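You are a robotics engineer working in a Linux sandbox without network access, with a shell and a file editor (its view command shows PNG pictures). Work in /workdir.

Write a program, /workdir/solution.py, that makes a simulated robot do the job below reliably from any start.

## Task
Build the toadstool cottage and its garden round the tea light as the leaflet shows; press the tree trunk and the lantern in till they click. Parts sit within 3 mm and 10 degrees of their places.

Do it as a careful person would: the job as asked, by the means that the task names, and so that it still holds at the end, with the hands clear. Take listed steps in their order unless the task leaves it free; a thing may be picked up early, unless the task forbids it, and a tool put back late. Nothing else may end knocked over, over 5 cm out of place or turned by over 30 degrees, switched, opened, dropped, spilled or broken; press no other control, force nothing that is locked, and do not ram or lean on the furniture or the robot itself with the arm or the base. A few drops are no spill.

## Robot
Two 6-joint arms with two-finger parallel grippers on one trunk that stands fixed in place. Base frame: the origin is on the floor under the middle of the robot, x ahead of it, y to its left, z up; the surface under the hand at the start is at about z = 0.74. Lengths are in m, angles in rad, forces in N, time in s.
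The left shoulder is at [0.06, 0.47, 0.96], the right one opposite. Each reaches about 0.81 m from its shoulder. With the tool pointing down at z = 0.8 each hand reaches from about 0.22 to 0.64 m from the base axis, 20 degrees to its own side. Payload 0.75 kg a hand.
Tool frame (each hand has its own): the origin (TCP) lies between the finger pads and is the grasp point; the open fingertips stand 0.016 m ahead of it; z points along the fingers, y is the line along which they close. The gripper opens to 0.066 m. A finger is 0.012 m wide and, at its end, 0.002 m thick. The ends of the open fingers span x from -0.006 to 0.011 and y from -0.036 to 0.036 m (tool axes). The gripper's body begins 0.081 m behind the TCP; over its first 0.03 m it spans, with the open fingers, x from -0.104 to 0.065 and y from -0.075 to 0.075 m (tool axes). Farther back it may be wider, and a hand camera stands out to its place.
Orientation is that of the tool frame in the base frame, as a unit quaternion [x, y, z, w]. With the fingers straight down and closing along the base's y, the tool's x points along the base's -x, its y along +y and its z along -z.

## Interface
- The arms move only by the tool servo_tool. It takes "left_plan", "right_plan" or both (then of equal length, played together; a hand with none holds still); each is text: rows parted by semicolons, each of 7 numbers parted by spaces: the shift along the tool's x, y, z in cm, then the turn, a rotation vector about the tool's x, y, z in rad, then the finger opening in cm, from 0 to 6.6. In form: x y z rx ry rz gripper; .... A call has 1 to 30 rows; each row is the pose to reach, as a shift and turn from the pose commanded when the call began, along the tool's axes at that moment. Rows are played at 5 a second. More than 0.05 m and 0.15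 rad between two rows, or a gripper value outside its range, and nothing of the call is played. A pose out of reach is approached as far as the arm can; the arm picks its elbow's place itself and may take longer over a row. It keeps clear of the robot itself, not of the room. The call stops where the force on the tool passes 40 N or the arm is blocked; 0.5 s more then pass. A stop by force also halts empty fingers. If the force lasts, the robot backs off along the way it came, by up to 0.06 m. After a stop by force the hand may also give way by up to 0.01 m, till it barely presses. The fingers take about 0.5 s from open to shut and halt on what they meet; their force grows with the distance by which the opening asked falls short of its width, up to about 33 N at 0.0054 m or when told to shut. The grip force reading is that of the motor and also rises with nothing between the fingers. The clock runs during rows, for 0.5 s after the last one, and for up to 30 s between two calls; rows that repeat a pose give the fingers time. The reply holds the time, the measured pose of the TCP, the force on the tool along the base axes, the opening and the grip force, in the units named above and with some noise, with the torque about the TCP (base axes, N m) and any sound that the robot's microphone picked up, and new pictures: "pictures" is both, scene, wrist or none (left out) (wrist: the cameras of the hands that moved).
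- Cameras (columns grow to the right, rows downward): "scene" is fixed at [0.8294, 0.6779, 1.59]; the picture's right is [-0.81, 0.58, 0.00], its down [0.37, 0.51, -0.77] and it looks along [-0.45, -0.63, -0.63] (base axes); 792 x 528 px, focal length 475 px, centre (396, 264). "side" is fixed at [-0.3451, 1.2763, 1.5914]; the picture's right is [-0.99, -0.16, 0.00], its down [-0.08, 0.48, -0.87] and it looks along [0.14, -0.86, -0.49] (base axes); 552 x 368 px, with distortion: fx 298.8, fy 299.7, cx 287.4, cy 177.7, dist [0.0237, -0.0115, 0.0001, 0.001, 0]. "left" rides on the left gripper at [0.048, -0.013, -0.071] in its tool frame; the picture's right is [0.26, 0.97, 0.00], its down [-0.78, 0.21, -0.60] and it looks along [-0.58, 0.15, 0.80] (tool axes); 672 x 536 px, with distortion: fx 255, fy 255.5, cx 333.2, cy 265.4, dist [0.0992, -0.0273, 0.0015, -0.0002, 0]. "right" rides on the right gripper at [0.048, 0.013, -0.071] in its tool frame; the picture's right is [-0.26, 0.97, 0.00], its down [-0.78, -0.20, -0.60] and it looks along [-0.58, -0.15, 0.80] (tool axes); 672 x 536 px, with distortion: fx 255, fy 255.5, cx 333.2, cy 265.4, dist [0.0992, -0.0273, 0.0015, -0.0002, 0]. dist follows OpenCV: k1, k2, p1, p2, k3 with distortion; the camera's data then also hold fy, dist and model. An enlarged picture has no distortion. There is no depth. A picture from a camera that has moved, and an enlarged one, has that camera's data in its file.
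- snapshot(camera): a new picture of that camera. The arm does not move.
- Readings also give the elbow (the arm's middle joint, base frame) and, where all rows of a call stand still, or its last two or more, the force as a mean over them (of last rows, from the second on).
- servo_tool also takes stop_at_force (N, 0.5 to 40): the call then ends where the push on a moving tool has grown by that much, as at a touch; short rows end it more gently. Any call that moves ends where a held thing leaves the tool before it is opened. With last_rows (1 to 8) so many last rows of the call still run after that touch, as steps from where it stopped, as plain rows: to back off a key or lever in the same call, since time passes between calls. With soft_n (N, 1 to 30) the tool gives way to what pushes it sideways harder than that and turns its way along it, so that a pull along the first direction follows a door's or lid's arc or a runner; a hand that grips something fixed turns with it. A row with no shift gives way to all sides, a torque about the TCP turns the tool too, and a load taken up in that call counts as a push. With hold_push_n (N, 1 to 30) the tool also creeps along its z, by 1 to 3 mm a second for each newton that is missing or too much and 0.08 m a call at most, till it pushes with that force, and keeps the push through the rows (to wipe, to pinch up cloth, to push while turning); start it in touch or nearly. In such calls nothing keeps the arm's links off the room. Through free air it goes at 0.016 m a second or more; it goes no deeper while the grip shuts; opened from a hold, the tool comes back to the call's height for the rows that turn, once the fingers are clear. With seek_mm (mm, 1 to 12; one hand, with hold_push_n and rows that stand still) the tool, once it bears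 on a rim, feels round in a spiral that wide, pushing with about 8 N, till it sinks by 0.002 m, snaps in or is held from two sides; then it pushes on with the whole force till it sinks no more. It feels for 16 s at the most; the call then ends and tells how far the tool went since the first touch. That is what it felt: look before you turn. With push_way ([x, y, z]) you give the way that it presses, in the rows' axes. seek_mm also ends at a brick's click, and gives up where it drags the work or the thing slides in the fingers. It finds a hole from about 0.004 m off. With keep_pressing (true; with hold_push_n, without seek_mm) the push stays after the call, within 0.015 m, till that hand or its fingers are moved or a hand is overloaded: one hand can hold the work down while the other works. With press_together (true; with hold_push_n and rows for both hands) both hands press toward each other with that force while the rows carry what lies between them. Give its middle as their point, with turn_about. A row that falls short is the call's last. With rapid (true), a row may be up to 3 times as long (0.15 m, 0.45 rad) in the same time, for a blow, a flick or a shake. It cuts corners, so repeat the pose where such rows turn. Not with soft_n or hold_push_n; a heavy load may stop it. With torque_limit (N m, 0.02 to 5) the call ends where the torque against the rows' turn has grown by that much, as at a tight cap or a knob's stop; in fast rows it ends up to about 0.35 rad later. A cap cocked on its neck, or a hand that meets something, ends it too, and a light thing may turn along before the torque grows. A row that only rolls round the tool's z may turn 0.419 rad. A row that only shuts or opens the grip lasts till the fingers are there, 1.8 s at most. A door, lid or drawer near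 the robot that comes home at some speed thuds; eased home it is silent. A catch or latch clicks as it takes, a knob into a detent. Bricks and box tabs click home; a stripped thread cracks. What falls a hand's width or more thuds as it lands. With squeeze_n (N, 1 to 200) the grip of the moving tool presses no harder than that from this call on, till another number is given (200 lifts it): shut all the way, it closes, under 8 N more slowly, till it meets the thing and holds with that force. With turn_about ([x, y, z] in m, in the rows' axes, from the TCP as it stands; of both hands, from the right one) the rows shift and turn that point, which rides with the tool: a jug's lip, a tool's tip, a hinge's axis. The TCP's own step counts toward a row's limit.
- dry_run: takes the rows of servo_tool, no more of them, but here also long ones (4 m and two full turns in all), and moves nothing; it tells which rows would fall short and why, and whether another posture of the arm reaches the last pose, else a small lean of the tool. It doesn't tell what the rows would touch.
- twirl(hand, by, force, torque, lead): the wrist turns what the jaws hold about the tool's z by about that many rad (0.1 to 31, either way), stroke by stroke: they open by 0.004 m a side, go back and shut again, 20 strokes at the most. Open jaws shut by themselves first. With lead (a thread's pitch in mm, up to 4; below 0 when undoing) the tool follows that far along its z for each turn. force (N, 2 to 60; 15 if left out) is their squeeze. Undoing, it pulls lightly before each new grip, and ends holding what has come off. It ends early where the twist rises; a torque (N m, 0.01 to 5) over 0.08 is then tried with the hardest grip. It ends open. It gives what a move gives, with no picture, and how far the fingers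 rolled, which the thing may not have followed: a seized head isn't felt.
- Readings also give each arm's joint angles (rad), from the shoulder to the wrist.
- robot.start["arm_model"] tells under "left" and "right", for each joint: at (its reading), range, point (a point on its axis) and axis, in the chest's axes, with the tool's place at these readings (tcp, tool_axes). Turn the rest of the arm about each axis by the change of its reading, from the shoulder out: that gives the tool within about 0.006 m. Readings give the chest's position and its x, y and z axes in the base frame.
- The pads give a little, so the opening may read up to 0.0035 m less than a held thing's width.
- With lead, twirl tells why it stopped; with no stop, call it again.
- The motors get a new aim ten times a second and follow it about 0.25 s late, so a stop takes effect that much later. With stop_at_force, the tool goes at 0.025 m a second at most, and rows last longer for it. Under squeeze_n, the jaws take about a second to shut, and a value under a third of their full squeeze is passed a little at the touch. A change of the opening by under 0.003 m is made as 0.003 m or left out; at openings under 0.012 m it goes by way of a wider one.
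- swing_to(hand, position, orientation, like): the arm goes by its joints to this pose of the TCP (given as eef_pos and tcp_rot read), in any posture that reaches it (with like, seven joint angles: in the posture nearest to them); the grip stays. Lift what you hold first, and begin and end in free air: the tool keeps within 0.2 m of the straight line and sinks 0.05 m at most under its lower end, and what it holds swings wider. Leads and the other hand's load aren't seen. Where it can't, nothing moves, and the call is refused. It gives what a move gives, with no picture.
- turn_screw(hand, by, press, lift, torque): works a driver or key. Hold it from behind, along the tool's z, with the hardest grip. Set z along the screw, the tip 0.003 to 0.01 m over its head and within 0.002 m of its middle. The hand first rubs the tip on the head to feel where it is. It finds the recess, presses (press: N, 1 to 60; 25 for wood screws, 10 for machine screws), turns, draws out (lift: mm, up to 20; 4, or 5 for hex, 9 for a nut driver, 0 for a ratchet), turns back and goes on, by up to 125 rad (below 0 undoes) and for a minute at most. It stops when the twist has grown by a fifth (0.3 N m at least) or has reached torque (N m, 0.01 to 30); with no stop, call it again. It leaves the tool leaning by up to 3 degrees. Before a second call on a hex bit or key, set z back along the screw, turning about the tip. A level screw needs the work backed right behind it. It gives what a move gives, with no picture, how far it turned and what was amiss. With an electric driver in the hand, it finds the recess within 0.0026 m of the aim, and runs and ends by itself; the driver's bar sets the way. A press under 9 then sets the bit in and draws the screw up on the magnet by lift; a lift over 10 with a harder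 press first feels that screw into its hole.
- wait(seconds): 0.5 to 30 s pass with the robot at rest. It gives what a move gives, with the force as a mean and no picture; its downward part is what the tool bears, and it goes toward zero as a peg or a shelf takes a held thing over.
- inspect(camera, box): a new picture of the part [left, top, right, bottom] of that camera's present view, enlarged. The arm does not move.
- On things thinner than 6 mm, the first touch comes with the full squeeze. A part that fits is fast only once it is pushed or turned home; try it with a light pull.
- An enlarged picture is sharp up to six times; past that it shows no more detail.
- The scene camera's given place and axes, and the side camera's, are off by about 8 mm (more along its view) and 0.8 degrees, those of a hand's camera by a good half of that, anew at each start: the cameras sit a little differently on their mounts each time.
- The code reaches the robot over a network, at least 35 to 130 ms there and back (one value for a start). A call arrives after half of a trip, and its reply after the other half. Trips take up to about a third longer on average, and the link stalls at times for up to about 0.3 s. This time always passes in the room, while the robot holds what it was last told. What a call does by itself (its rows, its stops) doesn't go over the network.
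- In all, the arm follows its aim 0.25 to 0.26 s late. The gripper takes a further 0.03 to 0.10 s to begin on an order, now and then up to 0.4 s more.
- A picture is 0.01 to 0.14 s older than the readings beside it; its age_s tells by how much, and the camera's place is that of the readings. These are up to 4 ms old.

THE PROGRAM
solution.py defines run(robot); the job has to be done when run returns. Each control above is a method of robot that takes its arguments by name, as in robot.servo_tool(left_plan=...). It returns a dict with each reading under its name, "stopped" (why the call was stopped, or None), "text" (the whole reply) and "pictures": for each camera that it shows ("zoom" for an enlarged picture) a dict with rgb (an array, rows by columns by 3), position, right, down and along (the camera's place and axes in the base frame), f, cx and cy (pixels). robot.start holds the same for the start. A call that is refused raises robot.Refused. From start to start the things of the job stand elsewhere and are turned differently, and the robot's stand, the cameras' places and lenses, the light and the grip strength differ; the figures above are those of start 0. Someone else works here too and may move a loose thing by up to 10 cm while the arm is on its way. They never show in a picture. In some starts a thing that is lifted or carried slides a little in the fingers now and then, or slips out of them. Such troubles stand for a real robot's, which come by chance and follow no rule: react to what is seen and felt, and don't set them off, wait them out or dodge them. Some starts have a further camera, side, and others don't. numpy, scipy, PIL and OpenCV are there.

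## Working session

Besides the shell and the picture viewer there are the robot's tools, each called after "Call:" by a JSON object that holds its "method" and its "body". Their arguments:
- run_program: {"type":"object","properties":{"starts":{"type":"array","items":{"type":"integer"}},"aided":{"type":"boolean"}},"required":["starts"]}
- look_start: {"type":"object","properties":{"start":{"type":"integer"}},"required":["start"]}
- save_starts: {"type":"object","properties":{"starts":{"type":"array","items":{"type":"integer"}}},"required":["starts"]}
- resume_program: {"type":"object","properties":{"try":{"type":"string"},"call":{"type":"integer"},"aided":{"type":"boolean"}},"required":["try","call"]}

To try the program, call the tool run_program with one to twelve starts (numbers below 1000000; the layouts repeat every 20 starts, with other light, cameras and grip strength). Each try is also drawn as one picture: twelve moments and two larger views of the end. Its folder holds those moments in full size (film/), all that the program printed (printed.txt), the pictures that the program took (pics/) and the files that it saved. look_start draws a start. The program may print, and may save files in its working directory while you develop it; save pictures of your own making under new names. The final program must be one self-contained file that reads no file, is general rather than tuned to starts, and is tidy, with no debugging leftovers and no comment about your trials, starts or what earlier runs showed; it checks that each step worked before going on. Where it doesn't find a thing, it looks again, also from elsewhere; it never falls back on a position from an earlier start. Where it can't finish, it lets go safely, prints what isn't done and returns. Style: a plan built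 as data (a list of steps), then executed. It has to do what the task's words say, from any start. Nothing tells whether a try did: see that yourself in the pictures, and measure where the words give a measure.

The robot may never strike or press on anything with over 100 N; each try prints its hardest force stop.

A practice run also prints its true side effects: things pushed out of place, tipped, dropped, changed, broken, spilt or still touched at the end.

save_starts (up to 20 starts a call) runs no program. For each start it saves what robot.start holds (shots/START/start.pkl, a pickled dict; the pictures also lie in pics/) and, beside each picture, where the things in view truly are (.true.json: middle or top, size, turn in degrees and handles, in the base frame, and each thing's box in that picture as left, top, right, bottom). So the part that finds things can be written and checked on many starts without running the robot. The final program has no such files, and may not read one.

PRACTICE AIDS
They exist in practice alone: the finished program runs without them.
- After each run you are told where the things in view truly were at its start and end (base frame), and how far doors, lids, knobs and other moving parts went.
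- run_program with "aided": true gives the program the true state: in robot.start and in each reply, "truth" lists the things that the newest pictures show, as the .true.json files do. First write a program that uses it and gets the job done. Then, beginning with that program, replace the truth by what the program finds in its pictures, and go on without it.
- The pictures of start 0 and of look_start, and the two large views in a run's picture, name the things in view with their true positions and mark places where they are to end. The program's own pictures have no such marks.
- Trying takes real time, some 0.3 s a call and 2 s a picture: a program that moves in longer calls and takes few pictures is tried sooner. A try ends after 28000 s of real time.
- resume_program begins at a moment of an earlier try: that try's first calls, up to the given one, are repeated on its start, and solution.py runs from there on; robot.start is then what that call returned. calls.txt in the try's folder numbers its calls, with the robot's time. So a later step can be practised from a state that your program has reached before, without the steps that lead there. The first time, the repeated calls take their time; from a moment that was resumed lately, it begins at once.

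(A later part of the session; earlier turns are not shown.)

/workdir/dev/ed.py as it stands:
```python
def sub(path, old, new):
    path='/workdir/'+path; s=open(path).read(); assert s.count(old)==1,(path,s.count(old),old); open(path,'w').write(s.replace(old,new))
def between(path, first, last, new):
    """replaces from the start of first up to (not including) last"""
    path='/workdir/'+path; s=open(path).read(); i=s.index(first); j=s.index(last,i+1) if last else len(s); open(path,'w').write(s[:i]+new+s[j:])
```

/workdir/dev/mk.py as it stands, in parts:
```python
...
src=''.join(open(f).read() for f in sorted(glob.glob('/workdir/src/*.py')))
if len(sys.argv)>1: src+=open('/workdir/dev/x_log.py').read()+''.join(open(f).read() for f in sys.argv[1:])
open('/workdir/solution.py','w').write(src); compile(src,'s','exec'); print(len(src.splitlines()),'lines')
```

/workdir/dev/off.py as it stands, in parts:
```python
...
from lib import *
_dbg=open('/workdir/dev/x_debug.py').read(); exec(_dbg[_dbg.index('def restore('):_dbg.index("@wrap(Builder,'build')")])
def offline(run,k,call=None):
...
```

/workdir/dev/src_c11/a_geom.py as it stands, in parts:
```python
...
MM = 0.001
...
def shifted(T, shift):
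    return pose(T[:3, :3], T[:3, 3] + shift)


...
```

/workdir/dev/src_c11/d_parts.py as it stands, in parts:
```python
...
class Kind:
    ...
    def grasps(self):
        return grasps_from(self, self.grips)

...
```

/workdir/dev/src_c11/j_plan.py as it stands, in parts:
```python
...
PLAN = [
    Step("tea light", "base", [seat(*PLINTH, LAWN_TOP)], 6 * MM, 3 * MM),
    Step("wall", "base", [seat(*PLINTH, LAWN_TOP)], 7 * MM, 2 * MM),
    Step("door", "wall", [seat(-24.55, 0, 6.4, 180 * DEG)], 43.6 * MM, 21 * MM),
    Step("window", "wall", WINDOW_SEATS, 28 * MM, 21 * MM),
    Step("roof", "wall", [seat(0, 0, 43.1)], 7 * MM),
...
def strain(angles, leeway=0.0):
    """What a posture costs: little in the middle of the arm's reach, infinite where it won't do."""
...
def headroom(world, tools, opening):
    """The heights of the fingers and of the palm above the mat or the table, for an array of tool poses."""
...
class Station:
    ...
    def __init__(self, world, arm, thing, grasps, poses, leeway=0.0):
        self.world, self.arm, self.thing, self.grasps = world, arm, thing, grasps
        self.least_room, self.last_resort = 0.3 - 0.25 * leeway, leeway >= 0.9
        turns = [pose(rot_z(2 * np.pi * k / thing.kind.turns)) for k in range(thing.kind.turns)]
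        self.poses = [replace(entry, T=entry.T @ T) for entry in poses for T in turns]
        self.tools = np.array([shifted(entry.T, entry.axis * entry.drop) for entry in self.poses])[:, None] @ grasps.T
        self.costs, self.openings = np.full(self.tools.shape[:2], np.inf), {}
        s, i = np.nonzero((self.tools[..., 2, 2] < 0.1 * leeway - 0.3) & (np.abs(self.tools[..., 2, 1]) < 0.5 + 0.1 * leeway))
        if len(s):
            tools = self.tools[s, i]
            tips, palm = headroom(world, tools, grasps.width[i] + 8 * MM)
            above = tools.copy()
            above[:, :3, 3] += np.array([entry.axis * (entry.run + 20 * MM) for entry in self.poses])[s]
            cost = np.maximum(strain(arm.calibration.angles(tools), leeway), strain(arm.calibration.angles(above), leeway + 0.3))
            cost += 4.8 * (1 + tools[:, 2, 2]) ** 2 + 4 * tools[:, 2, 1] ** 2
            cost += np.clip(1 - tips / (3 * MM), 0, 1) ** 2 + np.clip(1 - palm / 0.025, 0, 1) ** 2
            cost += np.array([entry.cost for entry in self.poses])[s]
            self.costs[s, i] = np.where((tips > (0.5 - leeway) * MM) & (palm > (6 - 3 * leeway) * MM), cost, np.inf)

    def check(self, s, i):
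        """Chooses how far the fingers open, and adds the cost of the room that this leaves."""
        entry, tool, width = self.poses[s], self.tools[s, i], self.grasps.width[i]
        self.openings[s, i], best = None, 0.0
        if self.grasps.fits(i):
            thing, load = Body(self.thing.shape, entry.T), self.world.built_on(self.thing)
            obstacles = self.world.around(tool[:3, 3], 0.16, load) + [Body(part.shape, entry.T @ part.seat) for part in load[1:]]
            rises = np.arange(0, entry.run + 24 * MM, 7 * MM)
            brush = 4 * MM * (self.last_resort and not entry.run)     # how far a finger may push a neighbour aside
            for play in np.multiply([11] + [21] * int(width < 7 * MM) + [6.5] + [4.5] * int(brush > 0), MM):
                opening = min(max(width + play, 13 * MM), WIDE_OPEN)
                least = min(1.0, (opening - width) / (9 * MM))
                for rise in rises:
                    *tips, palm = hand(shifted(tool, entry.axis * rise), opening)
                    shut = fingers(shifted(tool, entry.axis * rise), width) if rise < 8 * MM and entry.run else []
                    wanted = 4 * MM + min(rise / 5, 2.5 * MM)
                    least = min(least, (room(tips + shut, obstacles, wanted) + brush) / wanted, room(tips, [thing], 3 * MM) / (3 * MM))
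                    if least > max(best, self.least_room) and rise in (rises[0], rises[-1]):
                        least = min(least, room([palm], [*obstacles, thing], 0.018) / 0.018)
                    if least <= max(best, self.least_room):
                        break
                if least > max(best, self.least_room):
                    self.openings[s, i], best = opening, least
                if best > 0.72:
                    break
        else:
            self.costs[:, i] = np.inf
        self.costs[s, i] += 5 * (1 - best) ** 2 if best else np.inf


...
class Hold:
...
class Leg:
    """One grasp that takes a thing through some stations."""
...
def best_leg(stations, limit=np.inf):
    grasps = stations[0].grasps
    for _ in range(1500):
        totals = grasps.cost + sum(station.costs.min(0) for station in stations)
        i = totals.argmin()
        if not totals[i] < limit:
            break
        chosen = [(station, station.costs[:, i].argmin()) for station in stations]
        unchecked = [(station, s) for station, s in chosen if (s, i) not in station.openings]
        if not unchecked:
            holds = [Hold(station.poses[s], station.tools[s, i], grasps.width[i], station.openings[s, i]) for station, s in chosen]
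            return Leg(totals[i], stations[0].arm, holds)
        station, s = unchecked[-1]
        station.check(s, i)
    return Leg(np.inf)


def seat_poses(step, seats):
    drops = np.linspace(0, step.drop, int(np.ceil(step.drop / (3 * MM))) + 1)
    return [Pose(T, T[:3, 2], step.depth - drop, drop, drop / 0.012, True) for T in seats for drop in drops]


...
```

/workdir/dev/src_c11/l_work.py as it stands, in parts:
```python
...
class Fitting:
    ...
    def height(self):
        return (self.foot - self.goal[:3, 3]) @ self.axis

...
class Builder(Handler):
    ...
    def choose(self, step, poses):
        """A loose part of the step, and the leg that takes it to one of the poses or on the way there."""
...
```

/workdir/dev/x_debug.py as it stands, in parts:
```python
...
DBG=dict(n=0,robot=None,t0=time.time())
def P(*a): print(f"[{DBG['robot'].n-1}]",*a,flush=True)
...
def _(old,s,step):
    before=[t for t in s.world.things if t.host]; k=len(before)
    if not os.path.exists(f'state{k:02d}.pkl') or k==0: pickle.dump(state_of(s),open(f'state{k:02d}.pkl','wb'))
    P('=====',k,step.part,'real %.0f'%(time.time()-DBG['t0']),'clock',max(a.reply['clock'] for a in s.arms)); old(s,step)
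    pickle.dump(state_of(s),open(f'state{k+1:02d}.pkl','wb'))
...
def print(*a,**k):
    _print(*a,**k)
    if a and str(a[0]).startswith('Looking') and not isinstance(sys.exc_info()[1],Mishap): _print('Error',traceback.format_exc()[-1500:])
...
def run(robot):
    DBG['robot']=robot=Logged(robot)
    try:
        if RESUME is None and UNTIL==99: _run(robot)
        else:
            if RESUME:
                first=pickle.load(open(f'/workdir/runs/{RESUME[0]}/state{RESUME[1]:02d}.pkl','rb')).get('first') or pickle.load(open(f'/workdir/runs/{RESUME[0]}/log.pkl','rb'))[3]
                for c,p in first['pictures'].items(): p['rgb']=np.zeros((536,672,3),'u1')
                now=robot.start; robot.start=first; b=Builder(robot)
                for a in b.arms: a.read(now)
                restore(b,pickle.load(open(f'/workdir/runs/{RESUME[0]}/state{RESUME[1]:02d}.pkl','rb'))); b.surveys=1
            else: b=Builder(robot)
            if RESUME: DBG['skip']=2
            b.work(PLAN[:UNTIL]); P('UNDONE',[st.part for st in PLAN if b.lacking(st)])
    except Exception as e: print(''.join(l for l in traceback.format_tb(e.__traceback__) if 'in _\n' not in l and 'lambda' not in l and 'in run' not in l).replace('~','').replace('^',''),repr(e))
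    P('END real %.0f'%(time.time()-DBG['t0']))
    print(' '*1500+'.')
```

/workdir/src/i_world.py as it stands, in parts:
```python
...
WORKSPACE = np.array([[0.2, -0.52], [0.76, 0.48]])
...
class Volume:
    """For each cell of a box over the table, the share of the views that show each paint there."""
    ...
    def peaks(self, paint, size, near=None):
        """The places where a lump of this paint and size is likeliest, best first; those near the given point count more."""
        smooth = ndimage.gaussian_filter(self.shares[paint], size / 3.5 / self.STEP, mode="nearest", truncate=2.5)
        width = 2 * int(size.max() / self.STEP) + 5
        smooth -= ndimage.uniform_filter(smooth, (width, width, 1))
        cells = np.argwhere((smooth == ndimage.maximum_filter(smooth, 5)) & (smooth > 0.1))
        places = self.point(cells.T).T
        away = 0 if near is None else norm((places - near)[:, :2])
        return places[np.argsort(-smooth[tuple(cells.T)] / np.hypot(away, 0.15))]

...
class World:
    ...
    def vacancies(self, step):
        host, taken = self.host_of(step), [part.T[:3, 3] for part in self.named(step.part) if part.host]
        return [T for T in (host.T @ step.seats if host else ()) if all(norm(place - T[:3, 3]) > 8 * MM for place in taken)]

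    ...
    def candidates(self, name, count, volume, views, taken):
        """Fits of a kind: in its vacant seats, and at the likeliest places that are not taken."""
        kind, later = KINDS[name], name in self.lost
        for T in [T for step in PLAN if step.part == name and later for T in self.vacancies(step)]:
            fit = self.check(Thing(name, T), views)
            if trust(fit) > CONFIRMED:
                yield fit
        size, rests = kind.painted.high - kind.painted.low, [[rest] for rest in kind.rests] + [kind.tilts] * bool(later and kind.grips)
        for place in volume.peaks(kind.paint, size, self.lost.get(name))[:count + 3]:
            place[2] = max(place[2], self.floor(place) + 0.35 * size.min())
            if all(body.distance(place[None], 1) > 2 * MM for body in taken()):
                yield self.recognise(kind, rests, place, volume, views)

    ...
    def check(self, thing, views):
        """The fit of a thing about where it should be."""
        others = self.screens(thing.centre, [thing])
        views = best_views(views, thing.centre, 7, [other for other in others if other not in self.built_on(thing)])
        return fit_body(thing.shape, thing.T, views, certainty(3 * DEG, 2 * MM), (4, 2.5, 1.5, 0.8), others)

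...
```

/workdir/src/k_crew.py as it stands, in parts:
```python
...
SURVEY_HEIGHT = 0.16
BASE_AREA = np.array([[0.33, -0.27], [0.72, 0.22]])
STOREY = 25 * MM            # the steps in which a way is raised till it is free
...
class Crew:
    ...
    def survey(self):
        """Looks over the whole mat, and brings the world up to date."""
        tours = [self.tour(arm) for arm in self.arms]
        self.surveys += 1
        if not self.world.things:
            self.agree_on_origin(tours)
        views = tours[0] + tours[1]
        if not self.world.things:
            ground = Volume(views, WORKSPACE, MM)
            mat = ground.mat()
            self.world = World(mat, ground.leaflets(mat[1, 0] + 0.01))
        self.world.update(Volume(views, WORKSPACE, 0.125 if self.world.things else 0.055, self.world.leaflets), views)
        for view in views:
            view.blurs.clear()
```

View /tmp/a.png

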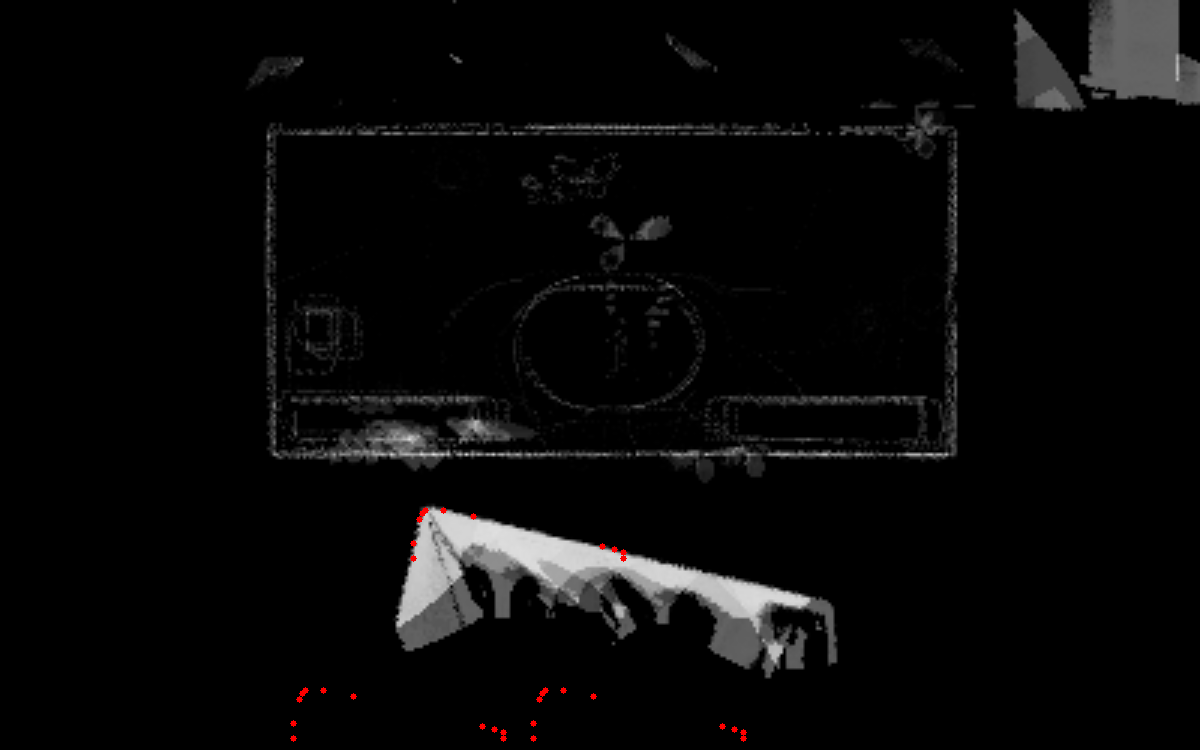

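```bash
cd /workdir; python3 - <<'EOF'
import sys; sys.path.insert(0,'/workdir/dev')
from ed import *
sub('src/k_crew.py','ground = Volume(views, WORKSPACE, MM)','ground = Volume(views, TABLE_AREA, MM)')
sub('src/k_crew.py','BASE_AREA = np.array([[0.33, -0.27], [0.72, 0.22]])','BASE_AREA, TABLE_AREA = np.array([[0.33, -0.27], [0.72, 0.22]]), np.array([[0.2, -0.55], [0.88, 0.5]])')
sub('src/i_world.py','''        cells = np.argwhere((smooth == ndimage.maximum_filter(smooth, 5)) & (smooth > 0.1))
''','''        cells = np.argwhere(((smooth == ndimage.maximum_filter(smooth, 5)) & (smooth > 0.1))[1:-1, 1:-1]) + (1, 1, 0)
''')
sub('src/i_world.py','[:count + 3]:','[:count + 6]:')
between('src/j_plan.py','''        self.tools = np.array([shifted(entry.T''','''    def check(self, s, i):''','''        self.places = np.array([shifted(entry.T, entry.axis * entry.drop) for entry in self.poses])
        self.costs, self.openings = np.full((len(self.poses), len(grasps.T)), np.inf), {}
        ups = np.einsum("sk,ikj->jsi", self.places[:, 2, :3], grasps.T[:, :3, :3])
        pairs = np.argwhere((ups[2] < 0.1 * leeway - 0.3) & (np.abs(ups[1]) < 0.5 + 0.1 * leeway))
        for s, i in (pairs[k:k + 5000].T for k in range(0, len(pairs), 5000)):
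            self.costs[s, i] = self.rate(s, i, leeway)

    def rate(self, s, i, leeway):
        """The costs of these pairs of a pose and a grasp, by the arm's posture and the hand's lean and height."""
        tools = self.places[s] @ self.grasps.T[i]
        tips, palm = headroom(self.world, tools, self.grasps.width[i] + 8 * MM)
        above, angles = tools.copy(), self.arm.calibration.angles
        above[:, :3, 3] += np.array([entry.axis * (entry.run + 20 * MM) for entry in self.poses])[s]
        cost = np.maximum(strain(angles(tools), leeway), strain(angles(above), leeway + 0.3))
        cost += 4.8 * (1 + tools[:, 2, 2]) ** 2 + 4 * tools[:, 2, 1] ** 2
        cost += np.clip(1 - tips / (3 * MM), 0, 1) ** 2 + np.clip(1 - palm / 0.025, 0, 1) ** 2
        cost += np.array([entry.cost for entry in self.poses])[s]
        return np.where((tips > (0.5 - leeway) * MM) & (palm > (6 - 3 * leeway) * MM), cost, np.inf)

    def hold(self, s, i):
        return Hold(self.poses[s], self.places[s] @ self.grasps.T[i], self.grasps.width[i], self.openings[s, i])

''')
sub('src/j_plan.py','entry, tool, width = self.poses[s], self.tools[s, i], self.grasps.width[i]','entry, tool, width = self.poses[s], self.places[s] @ self.grasps.T[i], self.grasps.width[i]')
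sub('src/j_plan.py','''            holds = [Hold(station.poses[s], station.tools[s, i], grasps.width[i], station.openings[s, i]) for station, s in chosen]
            return Leg(totals[i], stations[0].arm, holds)''','''            return Leg(totals[i], stations[0].arm, [station.hold(s, i) for station, s in chosen])''')
sub('dev/x_debug.py',"P('END real %.0f'%(time.time()-DBG['t0']))","import resource; P('END real %.0f'%(time.time()-DBG['t0']),'rss',resource.getrusage(0).ru_maxrss//1000)")
sub('dev/x_debug.py',"'clock',max(a.reply['clock'] for a in s.arms)); old(s,step)","'clock',max(a.reply['clock'] for a in s.arms),'rss',__import__('resource').getrusage(0).ru_maxrss//1000); old(s,step)")
EOF
cat dev/ed.py; sed -n '/^class Station/,/def check/p' src/j_plan.py
cat > /tmp/t.py <<'EOF'
import sys,resource; sys.path.insert(0,'/workdir/dev')
from sv import *
b=offline('028_start85',8); W=b.world; step=[s for s in PLAN if s.part=='spot'][0]
t=time.time()
try: print(b.choose(step,seat_poses(step,W.vacancies(step))))
except Mishap as e: print(e)
print(time.time()-t,resource.getrusage(0).ru_maxrss/1e3)
EOF
(timeout 500 dev/py dev/t_plan.py 0 1 2 3 > /tmp/o1.txt 2>&1 &); timeout 500 dev/py /tmp/t.py; sleep 20; cat /tmp/o1.txt
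```

```text
def sub(path, old, new):
    path='/workdir/'+path; s=open(path).read(); assert s.count(old)==1,(path,s.count(old),old); open(path,'w').write(s.replace(old,new))
def between(path, first, last, new):
    """replaces from the start of first up to (not including) last"""
    path='/workdir/'+path; s=open(path).read(); i=s.index(first); j=s.index(last,i+1) if last else len(s); open(path,'w').write(s[:i]+new+s[j:])
class Station:
    """What each grasp costs an arm for a thing at one of several poses; room round the hand is checked on demand."""

    def __init__(self, world, arm, thing, grasps, poses, leeway=0.0):
        self.world, self.arm, self.thing, self.grasps = world, arm, thing, grasps
        self.least_room, self.last_resort = 0.3 - 0.25 * leeway, leeway >= 0.9
        turns = [pose(rot_z(2 * np.pi * k / thing.kind.turns)) for k in range(thing.kind.turns)]
        self.poses = [replace(entry, T=entry.T @ T) for entry in poses for T in turns]
        self.places = np.array([shifted(entry.T, entry.axis * entry.drop) for entry in self.poses])
        self.costs, self.openings = np.full((len(self.poses), len(grasps.T)), np.inf), {}
        ups = np.einsum("sk,ikj->jsi", self.places[:, 2, :3], grasps.T[:, :3, :3])
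        pairs = np.argwhere((ups[2] < 0.1 * leeway - 0.3) & (np.abs(ups[1]) < 0.5 + 0.1 * leeway))
        for s, i in (pairs[k:k + 5000].T for k in range(0, len(pairs), 5000)):
            self.costs[s, i] = self.rate(s, i, leeway)

    def rate(self, s, i, leeway):
        """The costs of these pairs of a pose and a grasp, by the arm's posture and the hand's lean and height."""
        tools = self.places[s] @ self.grasps.T[i]
        tips, palm = headroom(self.world, tools, self.grasps.width[i] + 8 * MM)
        above, angles = tools.copy(), self.arm.calibration.angles
        above[:, :3, 3] += np.array([entry.axis * (entry.run + 20 * MM) for entry in self.poses])[s]
        cost = np.maximum(strain(angles(tools), leeway), strain(angles(above), leeway + 0.3))
        cost += 4.8 * (1 + tools[:, 2, 2]) ** 2 + 4 * tools[:, 2, 1] ** 2
        cost += np.clip(1 - tips / (3 * MM), 0, 1) ** 2 + np.clip(1 - palm / 0.025, 0, 1) ** 2
        cost += np.array([entry.cost for entry in self.poses])[s]
        return np.where((tips > (0.5 - leeway) * MM) & (palm > (6 - 3 * leeway) * MM), cost, np.inf)

    def hold(self, s, i):
        return Hold(self.poses[s], self.places[s] @ self.grasps.T[i], self.grasps.width[i], self.openings[s, i])

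    def check(self, s, i):
there is no way to take the spot to its place
63.01009130477905 174.796
0 18s [1s] larg:3.4L8>8~ fenc:9.6R46u>45~ fenc:3.7L52>38u
1 11s [1s] wind:4.9L39>52ud21 larg:3.0L8>8~ smal:3.0L8>8~
2 24s [0s] door:6.3R38>38~ wind:7.9R8u>8u~ wind:3.7R53>52d12 spot:8.5L52>38u~[7s] spot:7.8R30>31u~ spot:4.4L14>67d3 larg:3.9L15>15~ smal:3.8L15>15~ fenc:9.5R47u>45~ fenc:3.5L52>37u
3 16s [0s] door:4.1L37>38d21 larg:3.8L20u>30ud18[6s] fenc:10.2R46u>45~ fenc:4.4L60>30u lant:3.5R20u>68
```

```bash
cd /workdir; ls runs | grep -E '^02[4-8]' > /tmp/all.txt; for r in $(cat /tmp/all.txt); do [ -f runs/$r/log.pkl ] && [ -n "$(ls runs/$r/pics 2>/dev/null | head -1)" ] && echo $r; done > /tmp/ok.txt; wc -l /tmp/ok.txt; df -h /workdir | tail -1; (dev/py dev/t_first.py $(awk 'NR%2==0' /tmp/ok.txt | tac) > /tmp/o1.txt 2>&1 &); dev/py dev/t_first.py $(awk 'NR%2==1' /tmp/ok.txt | tac) > /tmp/o2.txt 2>&1; sleep 30; cat /tmp/o1.txt /tmp/o2.txt | sort
```

```text
56 /tmp/ok.txt
/dev/vda        252G   28G   55G  34% /
Still running in the background as job /tmp/bash_jobs.1000/8f13fa9fa2e8 (pid 8461).
```

```bash
cd /workdir; cat src/a_geom.py src/b_shape.py src/c_view.py
```

```text
from contextlib import suppress
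from dataclasses import dataclass, replace
from functools import cache, cached_property
from itertools import product

import cv2
import numpy as np
from scipy import ndimage
from scipy.spatial import ConvexHull
from scipy.spatial.transform import Rotation

MM = 0.001
DEG = np.pi / 180
UP = np.array([0.0, 0.0, 1.0])


# ---------------------------------------------------------------- rigid motions

def norm(v):
    return np.linalg.norm(v, axis=-1)


def unit(v):
    v = np.asarray(v, float)
    return v / np.maximum(norm(v), 1e-12)[..., None]


def turn(vector):
    return cv2.Rodrigues(np.asarray(vector, float))[0]


def turn_vector(R):
    return Rotation.from_matrix(R).as_rotvec()


def angle_between(a, b):
    return np.arccos(np.clip(np.sum(unit(a) * unit(b), axis=-1), -1, 1))


def rot_x(a):
    return turn([a, 0, 0])


def rot_y(a):
    return turn([0, a, 0])


def rot_z(a):
    return turn([0, 0, a])


def shortest_turn(a, b):
    """The least rotation that takes direction a to direction b."""
    axis = np.cross(a, b)
    if norm(axis) < 1e-9:
        axis = np.cross(a, [0.6, 0.48, 0.64])
    return turn(unit(axis) * angle_between(a, b))


def pose(R=None, p=(0, 0, 0)):
    T = np.eye(4)
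    if R is not None:
        T[:3, :3] = R
    T[:3, 3] = p
    return T


def inverse(T):
    return pose(T[:3, :3].T, -T[:3, :3].T @ T[:3, 3])


def apply(T, points):
    return np.asarray(points) @ T[:3, :3].T + T[:3, 3]


def shifted(T, shift):
    return pose(T[:3, :3], T[:3, 3] + shift)


def nudged(T, step):
    """T turned about its own origin by step[:3] and shifted by step[3:], both in world axes."""
    return pose(turn(step[:3]) @ T[:3, :3], T[:3, 3] + step[3:])


def difference(T, T0):
    """The step that nudges T0 to T."""
    return np.r_[turn_vector(T[:3, :3] @ T0[:3, :3].T), T[:3, 3] - T0[:3, 3]]


def certainty(turn_sigma, shift_sigma):
    """Information matrix of a pose that is known to these standard deviations."""
    return np.diag(np.r_[np.ones(3) / np.square(turn_sigma), np.ones(3) / np.square(shift_sigma)])


# ---------------------------------------------------------------- shapes: unions of convex pieces

@dataclass
class Piece:
    colour: str
    points: np.ndarray
    normals: np.ndarray = None      # of the planes that bound it; a flat mark has none
    facing: np.ndarray = None       # a flat mark shows only to this side

    def moved(self, R=None, p=(0, 0, 0)):
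        R = np.eye(3) if R is None else R
        return Piece(self.colour, self.points @ R.T + p,
                     *(None if v is None else v @ R.T for v in (self.normals, self.facing)))


def circle(count):
    a = np.arange(count) * 2 * np.pi / count
    return np.c_[np.cos(a), np.sin(a)]


def hull_normals(points):
    normals = ConvexHull(points).equations[:, :3]
    return normals[np.unique(np.round(normals, 2) + 0.0, axis=0, return_index=True)[1]]


def rounded(corners, steps=3):
    """A profile from corners (radius, height, fillet), each fillet replaced by a curve."""
    c = np.array(corners, float)
    around = np.vstack([[0, c[0, 1]], c[:, :2], [0, c[-1, 1]]])
    out = []
    for before, corner, after, fillet in zip(around, around[1:], around[2:], c[:, 2]):
        a, b = corner + unit(before - corner) * fillet, corner + unit(after - corner) * fillet
        for t in np.linspace(0, 1, steps + 1) if fillet else [0]:
            weights = np.array([(1 - t) ** 2, 1.414 * t * (1 - t), t * t])
            out.append(weights @ [a, corner, b] / weights.sum())
    return np.array(out)


def lathe(colour, corners, stretch=0, count=40):
    """A convex body of revolution about z; stretch draws its two halves apart along y."""
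    def spin(profile, n):
        ring = circle(n)
        points = np.vstack([np.c_[ring * r, np.full(n, z)] for r, z in profile])
        return np.vstack([points + [0, stretch, 0], points - [0, stretch, 0]]) if stretch else points
    profile = rounded(corners)
    return Piece(colour, spin(profile, count), hull_normals(spin(rounded(corners, 1), 12 + 8 * (profile[:, 0].max() > 20))))


def block(colour, low, high, fillet=0.0):
    """A box with rounded edges."""
    signs = np.array([[x, y, z] for x in (-1, 1) for y in (-1, 1) for z in (-1, 1)])
    ball = unit([[x, y, z] for x in (0, 0.5, 1) for y in (0, 0.5, 1) for z in (0, 0.5, 1) if max(x, y, z) == 1])
    middle, half = (np.add(low, high)) / 2, np.abs(np.subtract(high, low)) / 2
    corner = half - fillet + (ball * fillet if fillet else np.zeros((1, 3)))
    sides = [v for v in np.ndindex(3, 3, 3) if 0 < np.abs(np.subtract(v, 1)).sum() <= (2 if fillet else 1)]
    return Piece(colour, middle + (signs[:, None] * corner).reshape(-1, 3), unit(np.subtract(sides, 1)))


def solid(colour, points):
    points = np.array(points, float)
    return Piece(colour, points, hull_normals(points))


def mark(colour, outline):
    """A flat convex mark in the plane z = 0 that faces up."""
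    return Piece(colour, np.c_[outline, np.zeros(len(outline))], facing=UP)


def disc(colour, radius):
    return mark(colour, circle(24) * radius)


class Shape:
    """A rigid thing, given by pieces in millimetres and kept in metres."""

    def __init__(self, pieces):
        self.pieces = pieces
        self.colours = np.array([p.colour for p in pieces])
        self.points = np.vstack([p.points for p in pieces]) * MM
        self.bounds = np.cumsum([0] + [len(p.points) for p in pieces])
        self.solids = np.array([i for i, p in enumerate(pieces) if p.normals is not None])
        bodies = [pieces[i] for i in self.solids]
        self.normals = np.vstack([p.normals for p in bodies])
        self.offsets = np.concatenate([(p.points @ p.normals.T).max(0) for p in bodies]) * MM
        self.first_plane = np.cumsum([0] + [len(p.normals) for p in bodies])[:-1]
        self.low, self.high = self.points.min(0), self.points.max(0)
        self.centre = (self.low + self.high) / 2
        self.radius = norm(self.points - self.centre).max()

    @cached_property
    def wire(self):
        """Points along the edges of the solid pieces, a few millimetres apart."""
        lines = []
        for piece in (self.pieces[i] for i in self.solids):
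            corners = piece.points[ConvexHull(piece.points).simplices]
            a, b = corners.reshape(-1, 3), np.roll(corners, 1, axis=1).reshape(-1, 3)
            counts = (norm(b - a) // 2).astype(int) + 1
            share = (np.arange(counts.sum()) - np.repeat(np.cumsum(counts) - counts, counts)) / np.repeat(counts, counts)
            lines.append(np.repeat(a, counts, axis=0) + np.repeat(b - a, counts, axis=0) * share[:, None])
        points = np.vstack(lines)
        return points[np.unique(np.round(points / 2).astype(int) @ [1, 1000, 1000000], return_index=True)[1]] * MM

    def distance(self, points):
        """A lower bound of each point's distance from the shape, negative inside."""
        return np.maximum.reduceat(points @ self.normals.T - self.offsets, self.first_plane, axis=1).min(1)

    def entries(self, eye, points):
        """For each ray from the eye through a point and each solid piece: where it enters (1 at the point), or inf."""
        slope = ((points - eye) @ self.normals.T).astype(np.float32)
        slope[slope == 0] = 1e-12
        t = (self.offsets - self.normals @ eye).astype(np.float32) / slope
        enter = np.maximum.reduceat(np.where(slope < 0, t, 0), self.first_plane, axis=1)
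        leave = np.minimum.reduceat(np.where(slope > 0, t, np.inf), self.first_plane, axis=1)
        return np.where(enter < leave, enter, np.inf)

    def outline(self, T, spacing):
        """Points on the visible outlines of the pieces; T is the shape's pose in the camera's frame.

        Gives the points and the outward normals of their planes of sight, both in the shape's frame, and their pieces.
        """
        seen = apply(T, self.points)
        flat = (seen[:, :2] / np.maximum(seen[:, 2:], 1e-3)).astype(np.float32)
        eye = inverse(T)[:3, 3]
        first, second, share, owner = [], [], [], []
        for i, piece in enumerate(self.pieces):
            lo, hi = self.bounds[i:i + 2]
            if piece.facing is not None and piece.facing @ unit(eye - self.points[lo]) < 0.25:
                continue
            a = lo + cv2.convexHull(flat[lo:hi] * 1000, returnPoints=False)[:, 0]
            b = np.roll(a, -1)
            ends = np.cumsum(norm(flat[b] - flat[a]))
            count = int(np.clip(ends[-1] / spacing, 8, 160))
            along = (np.arange(count) + 0.5) / count * ends[-1]
            k = np.minimum(np.searchsorted(ends, along), len(a) - 1)
            first.append(a[k])
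            second.append(b[k])
            share.append(1 - (ends[k] - along) / np.maximum(norm(flat[b[k]] - flat[a[k]]), 1e-9))
            owner.append(np.full(count, i))
        first, second, share, owner = map(np.concatenate, (first, second, share, owner))
        edge = self.points[second] - self.points[first]
        points = self.points[first] + edge * share[:, None]
        outward = unit(np.cross(edge, points - eye))
        entry = self.entries(eye, points + outward * 0.4 * MM)
        entry[owner[:, None] == self.solids] = np.inf
        nearest = entry.min(1)
        beside = np.where(np.isfinite(nearest), self.solids[entry.argmin(1)], -1)
        is_mark = ~np.isin(owner, self.solids)
        hidden = (nearest - 1) * norm(points - eye) < np.where(is_mark, -4 * MM, -0.5 * MM)
        keep = ~hidden & ((beside < 0) | (self.colours[beside] != self.colours[owner]))
        return points[keep], outward[keep], owner[keep]


class Body:
    """A shape at a pose in the world."""

    def __init__(self, shape, T):
        self.shape, self.T = shape, T

    @property
    def centre(self):
        return apply(self.T, self.shape.centre)

    def distance(self, points, limit):
        """The least distance of these points from the body, up to the limit."""
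        points = (points - self.T[:3, 3]) @ self.T[:3, :3]
        points = points[((points > self.shape.low - limit) & (points < self.shape.high + limit)).all(1)]
        return min(self.shape.distance(points).min(), limit) if len(points) else limit

    def gap(self, other, limit):
        """The room between two bodies, up to the limit; negative where they overlap."""
        if norm(self.centre - other.centre) > self.shape.radius + other.shape.radius + limit:
            return limit
        return min(self.distance(apply(other.T, other.shape.wire), limit), other.distance(apply(self.T, self.shape.points), limit))

    def hides(self, eye, points):
        rays = points - eye
        t = np.clip(np.sum((self.centre - eye) * rays, 1) / np.sum(rays * rays, 1), 0, 1)
        near = norm(eye + rays * t[:, None] - self.centre) < self.shape.radius
        if near.any():
            back = inverse(self.T)
            entry = self.shape.entries(apply(back, eye), apply(back, points[near])).min(1)
            near[near] = (entry - 1) * norm(rays[near]) < -1.0 * MM
        return near


def corners(*bodies):
    return np.vstack([apply(body.T, body.shape.points) for body in bodies])


# ---------------------------------------------------------------- pictures
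# The world frame lies in the top of the cutting mat, along the lines of its grid.

CELL = 10 * MM


def given_pose(picture):
    axes = np.array([picture["right"], picture["down"], picture["along"]]).T
    return pose(Rotation.from_matrix(axes).as_matrix(), picture["position"])


class View:
    """A picture and the pose T of its camera."""

    def __init__(self, picture, T):
        self.rgb, self.T, self.given = picture["rgb"], T, given_pose(picture)
        self.size = np.array(self.rgb.shape[1::-1])
        self.lens = picture.get("dist")
        self.focal = np.array([picture["f"], picture.get("fy", picture["f"])])
        self.middle = np.array([picture["cx"], picture["cy"]]) - ((0.4, 0.0) if self.lens is None else 0.4)
        self.balance = np.ones(3)       # gains that bring the mat to its usual colour
        self.screens = []               # bodies that hide things in this picture alone: the robot's fingers
        self.tints = ()                 # of the light that may fall on what the picture is taken for
        self.blurs = {}

    def colours(self, pixels, step):
        """The balanced colours at these pixels, smooth enough to be sampled in such steps."""
        level = int(np.clip(np.round(np.log2(step / 0.7)), 0, 3))
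        if level not in self.blurs:
            self.blurs[level] = cv2.GaussianBlur(self.rgb * np.uint16(64), (0, 0), (0.6, 0.9, 1.6, 3.0)[level])
        return sample(self.blurs[level], pixels) * np.float32(self.balance / 64)

    @property
    def eye(self):
        return self.T[:3, 3]

    def pixels(self, seen):
        """Where points in the camera's frame show."""
        depth = np.maximum(seen[..., 2], 1e-4)
        x, y = seen[..., 0] / depth, seen[..., 1] / depth
        if self.lens is not None:
            k1, k2, p1, p2, k3 = self.lens
            r2 = np.minimum(x * x + y * y, 3.2)
            k = 1 + r2 * (k1 + r2 * (k2 + r2 * k3))
            x, y = x * k + 2 * p1 * x * y + p2 * (r2 + 2 * x * x), y * k + p1 * (r2 + 2 * y * y) + 2 * p2 * x * y
        return np.clip(np.stack([x, y], -1) * self.focal + self.middle, -9999, 9999)

    def project(self, points):
        return self.pixels((points - self.eye) @ self.T[:3, :3])

    def shows(self, pixels, margin=2):
        return ((pixels >= margin) & (pixels <= self.size - 1 - margin)).all(-1)

    def rays(self, pixels):
        flat = (np.reshape(pixels, (-1, 2)) - self.middle) / self.focal
        if self.lens is not None:
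            flat = cv2.undistortPointsIter(flat[:, None], np.eye(3), np.array(self.lens), None, None, (3, 30, 1e-7))[:, 0]
        return unit(np.c_[flat, np.ones(len(flat))] @ self.T[:3, :3].T)

    def on_level(self, pixels, z):
        rays = self.rays(pixels)
        return self.eye + rays * ((z - self.eye[2]) / np.minimum(rays[:, 2], -1e-3))[:, None]

    def level_map(self, xs, ys, z):
        """The pixel of each point of a level raster; rows follow xs and columns ys."""
        R = self.T[:3, :3].astype(np.float32)
        seen = (np.float32(xs - self.eye[0])[:, None, None] * R[0] + np.float32(ys - self.eye[1])[:, None] * R[1]
                + np.float32(z - self.eye[2]) * R[2])
        return self.pixels(seen).astype(np.float32)


def sample(image, pixels, method=cv2.INTER_LINEAR):
    return cv2.remap(image, np.asarray(pixels, np.float32), None, method, borderMode=cv2.BORDER_REPLICATE)


# ---------------------------------------------------------------- where a camera is, from the grid of the mat

def grid_marks(view):
    """Points on the grid's lines as the view's present pose lays them out.

    Columns: x, y, the axis across the line, pixels per millimetre across it, the mat's colour beside it.
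    """
    xs, ys = (view.eye[k] + np.arange(-0.45, 0.45, CELL) for k in (0, 1))
    coarse = view.level_map(xs, ys, 0)
    scale = np.maximum(norm(np.gradient(coarse, axis=0)), norm(np.gradient(coarse, axis=1))) / 10
    sharp = view.shows(coarse) & (scale > 0.6)
    sharp &= sample(view.rgb, coarse, cv2.INTER_NEAREST).sum(2) > 150
    if sharp.sum() < 4:
        return np.zeros((0, 7))
    step, i, j = 0.4 * MM, *np.nonzero(sharp)
    lines = [np.arange(v[k.min()] - CELL, v[k.max()] + CELL, step) for v, k in ((xs, i), (ys, j))]
    image, shrink = view.rgb.astype(np.float32), np.median(scale[sharp]) * 0.4
    if shrink > 1.5:
        image = cv2.GaussianBlur(image, (0, 0), 0.35 * shrink)
    found = []
    for axis in (0, 1):
        across, along = lines[axis], lines[1 - axis][::2]
        pixels = view.level_map(across, along, 0) if axis == 0 else view.level_map(along, across, 0).swapaxes(0, 1)
        colour = cv2.GaussianBlur(sample(image, pixels, cv2.INTER_CUBIC), (0, 0), sigmaX=1.1, sigmaY=1.0)[:, ::3]
        pixels, along = pixels[:, ::3], along[::3]
        light = np.log(colour.sum(2).clip(30))
        middle, before, after, beside = light[6:-6], light[:-12], light[12:], (colour[:-12] + colour[12:]) / 2
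        ridge, bend = middle - np.maximum(before, after), 2 * middle - light[4:-8] - light[8:-4]
        red, green, blue = np.moveaxis(beside, 2, 0)
        good = (ridge > 0.025) & (np.abs(before - after) < 0.8 * ridge) & view.shows(pixels[6:-6], 5)
        good &= (blue > 0.82 * red) & (blue > 0.92 * green) & (blue < 1.6 * red) & (red + green + blue > 150)
        i, j = np.nonzero(good[1:-1] & (bend[1:-1] > bend[:-2]) & (bend[1:-1] >= bend[2:]))
        a, b, c = bend[i, j], bend[i + 1, j], bend[i + 2, j]
        place = np.c_[across[i + 7] + step * 0.5 * (a - c) / (a - 2 * b + c - 1e-9), along[j]]
        tangent = unit(pixels[i + 7, np.minimum(j + 1, len(along) - 1)] - pixels[i + 7, np.maximum(j - 1, 0)])
        normal = pixels[i + 8, j] - pixels[i + 7, j]
        sharpness = np.abs(tangent[:, 0] * normal[:, 1] - tangent[:, 1] * normal[:, 0]) * MM / step
        marks = np.c_[place[:, ::1 - 2 * axis], np.full(len(i), axis), sharpness, beside[i + 1, j]]
        found.append(marks[sharpness > 0.55])
    marks = np.vstack(found)
    blueness = marks[:, 6] / marks[:, 4]        # the mat is the bluest thing with lines, whatever the camera's cast
    marks = marks[blueness > 0.89 * np.percentile(np.r_[blueness, 1.0], 80)]
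    return marks[np.random.default_rng(0).permutation(len(marks))[:4000]]


def fit_grid(view, doubt):
    """The camera's pose from the grid, up to whole cells: (pose, information, the mat's colour), or None.

    The fit starts in the clearest patch and takes in marks as soon as it can tell which line they lie on.
    doubt gives the standard deviations of the view's present turn and height.
    """
    marks = grid_marks(view)
    axis, rows = marks[:, 2].astype(int), np.arange(len(marks))
    if min((axis == 0).sum(), (axis == 1).sum()) < 25:
        return None
    sights = np.c_[marks[:, :2], np.zeros(len(marks))] - view.eye
    noise = np.hypot(0.06 * MM, 0.2 * MM / marks[:, 3])
    patch = np.unique(np.floor(marks[:, :2] / 0.03), axis=0, return_inverse=True)[1].ravel()
    phase = np.zeros((patch.max() + 1, 2), complex)
    np.add.at(phase, (patch, axis), np.exp(2j * np.pi * marks[rows, axis] / CELL) * np.minimum(marks[:, 3], 1.5))
    prior, best = certainty(doubt[0], np.array([0.02, 0.02, doubt[1]])), None
    for seed in np.argsort(-np.abs(phase).min(1))[:4]:
        T = first = pose(p=view.eye - np.r_[np.angle(phase[seed]) / (2 * np.pi) * CELL, 0])
        spread = np.where(patch == seed, 0, 1.0)
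        for round_ in range(14):
            rays = sights @ T[:3, :3].T
            reach = rays * (-T[2, 3] / rays[:, 2])[:, None]
            miss = (T[axis, 3] + reach[rows, axis] + CELL / 2) % CELL - CELL / 2
            slope = np.eye(3)[axis] - np.outer(rays[rows, axis] / rays[:, 2], UP)
            J = np.c_[np.cross(reach, slope), slope]
            if round_:
                spread = np.sum(J @ covariance * J, 1)
            loose = noise ** 2 + 4 * spread + (round_ < 4) * (1.2 * MM * 0.55 ** round_) ** 2
            weight = 0.2 * (spread < (0.6 * MM) ** 2) / noise ** 2 / (1 + miss ** 2 / (4 * loose)) ** 2
            information = J.T @ (J * weight[:, None])
            covariance = np.linalg.inv(information + prior)
            step = -covariance @ (J.T @ (weight * miss) + prior @ difference(T, first))
            T = nudged(T, step)
            if round_ > 4 and np.abs(step[3:]).max() < 0.003 * MM:
                break
        fits = np.abs(miss) < 2.5 * noise + 0.1 * MM
        share = min(fits[axis == 0].mean(), fits[axis == 1].mean())
        if best is None or share > best[0]:
            best = share, T, information, np.median(marks[fits, 4:], axis=0) if fits.any() else None
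        if share > 0.7:
            break
    share, T, information, colour = best
    cells = np.r_[np.round((view.eye - T[:3, 3])[:2] / CELL), 0]
    return (pose(T[:3, :3] @ view.T[:3, :3], T[:3, 3] + cells * CELL), information, colour) if share > 0.55 else None
```

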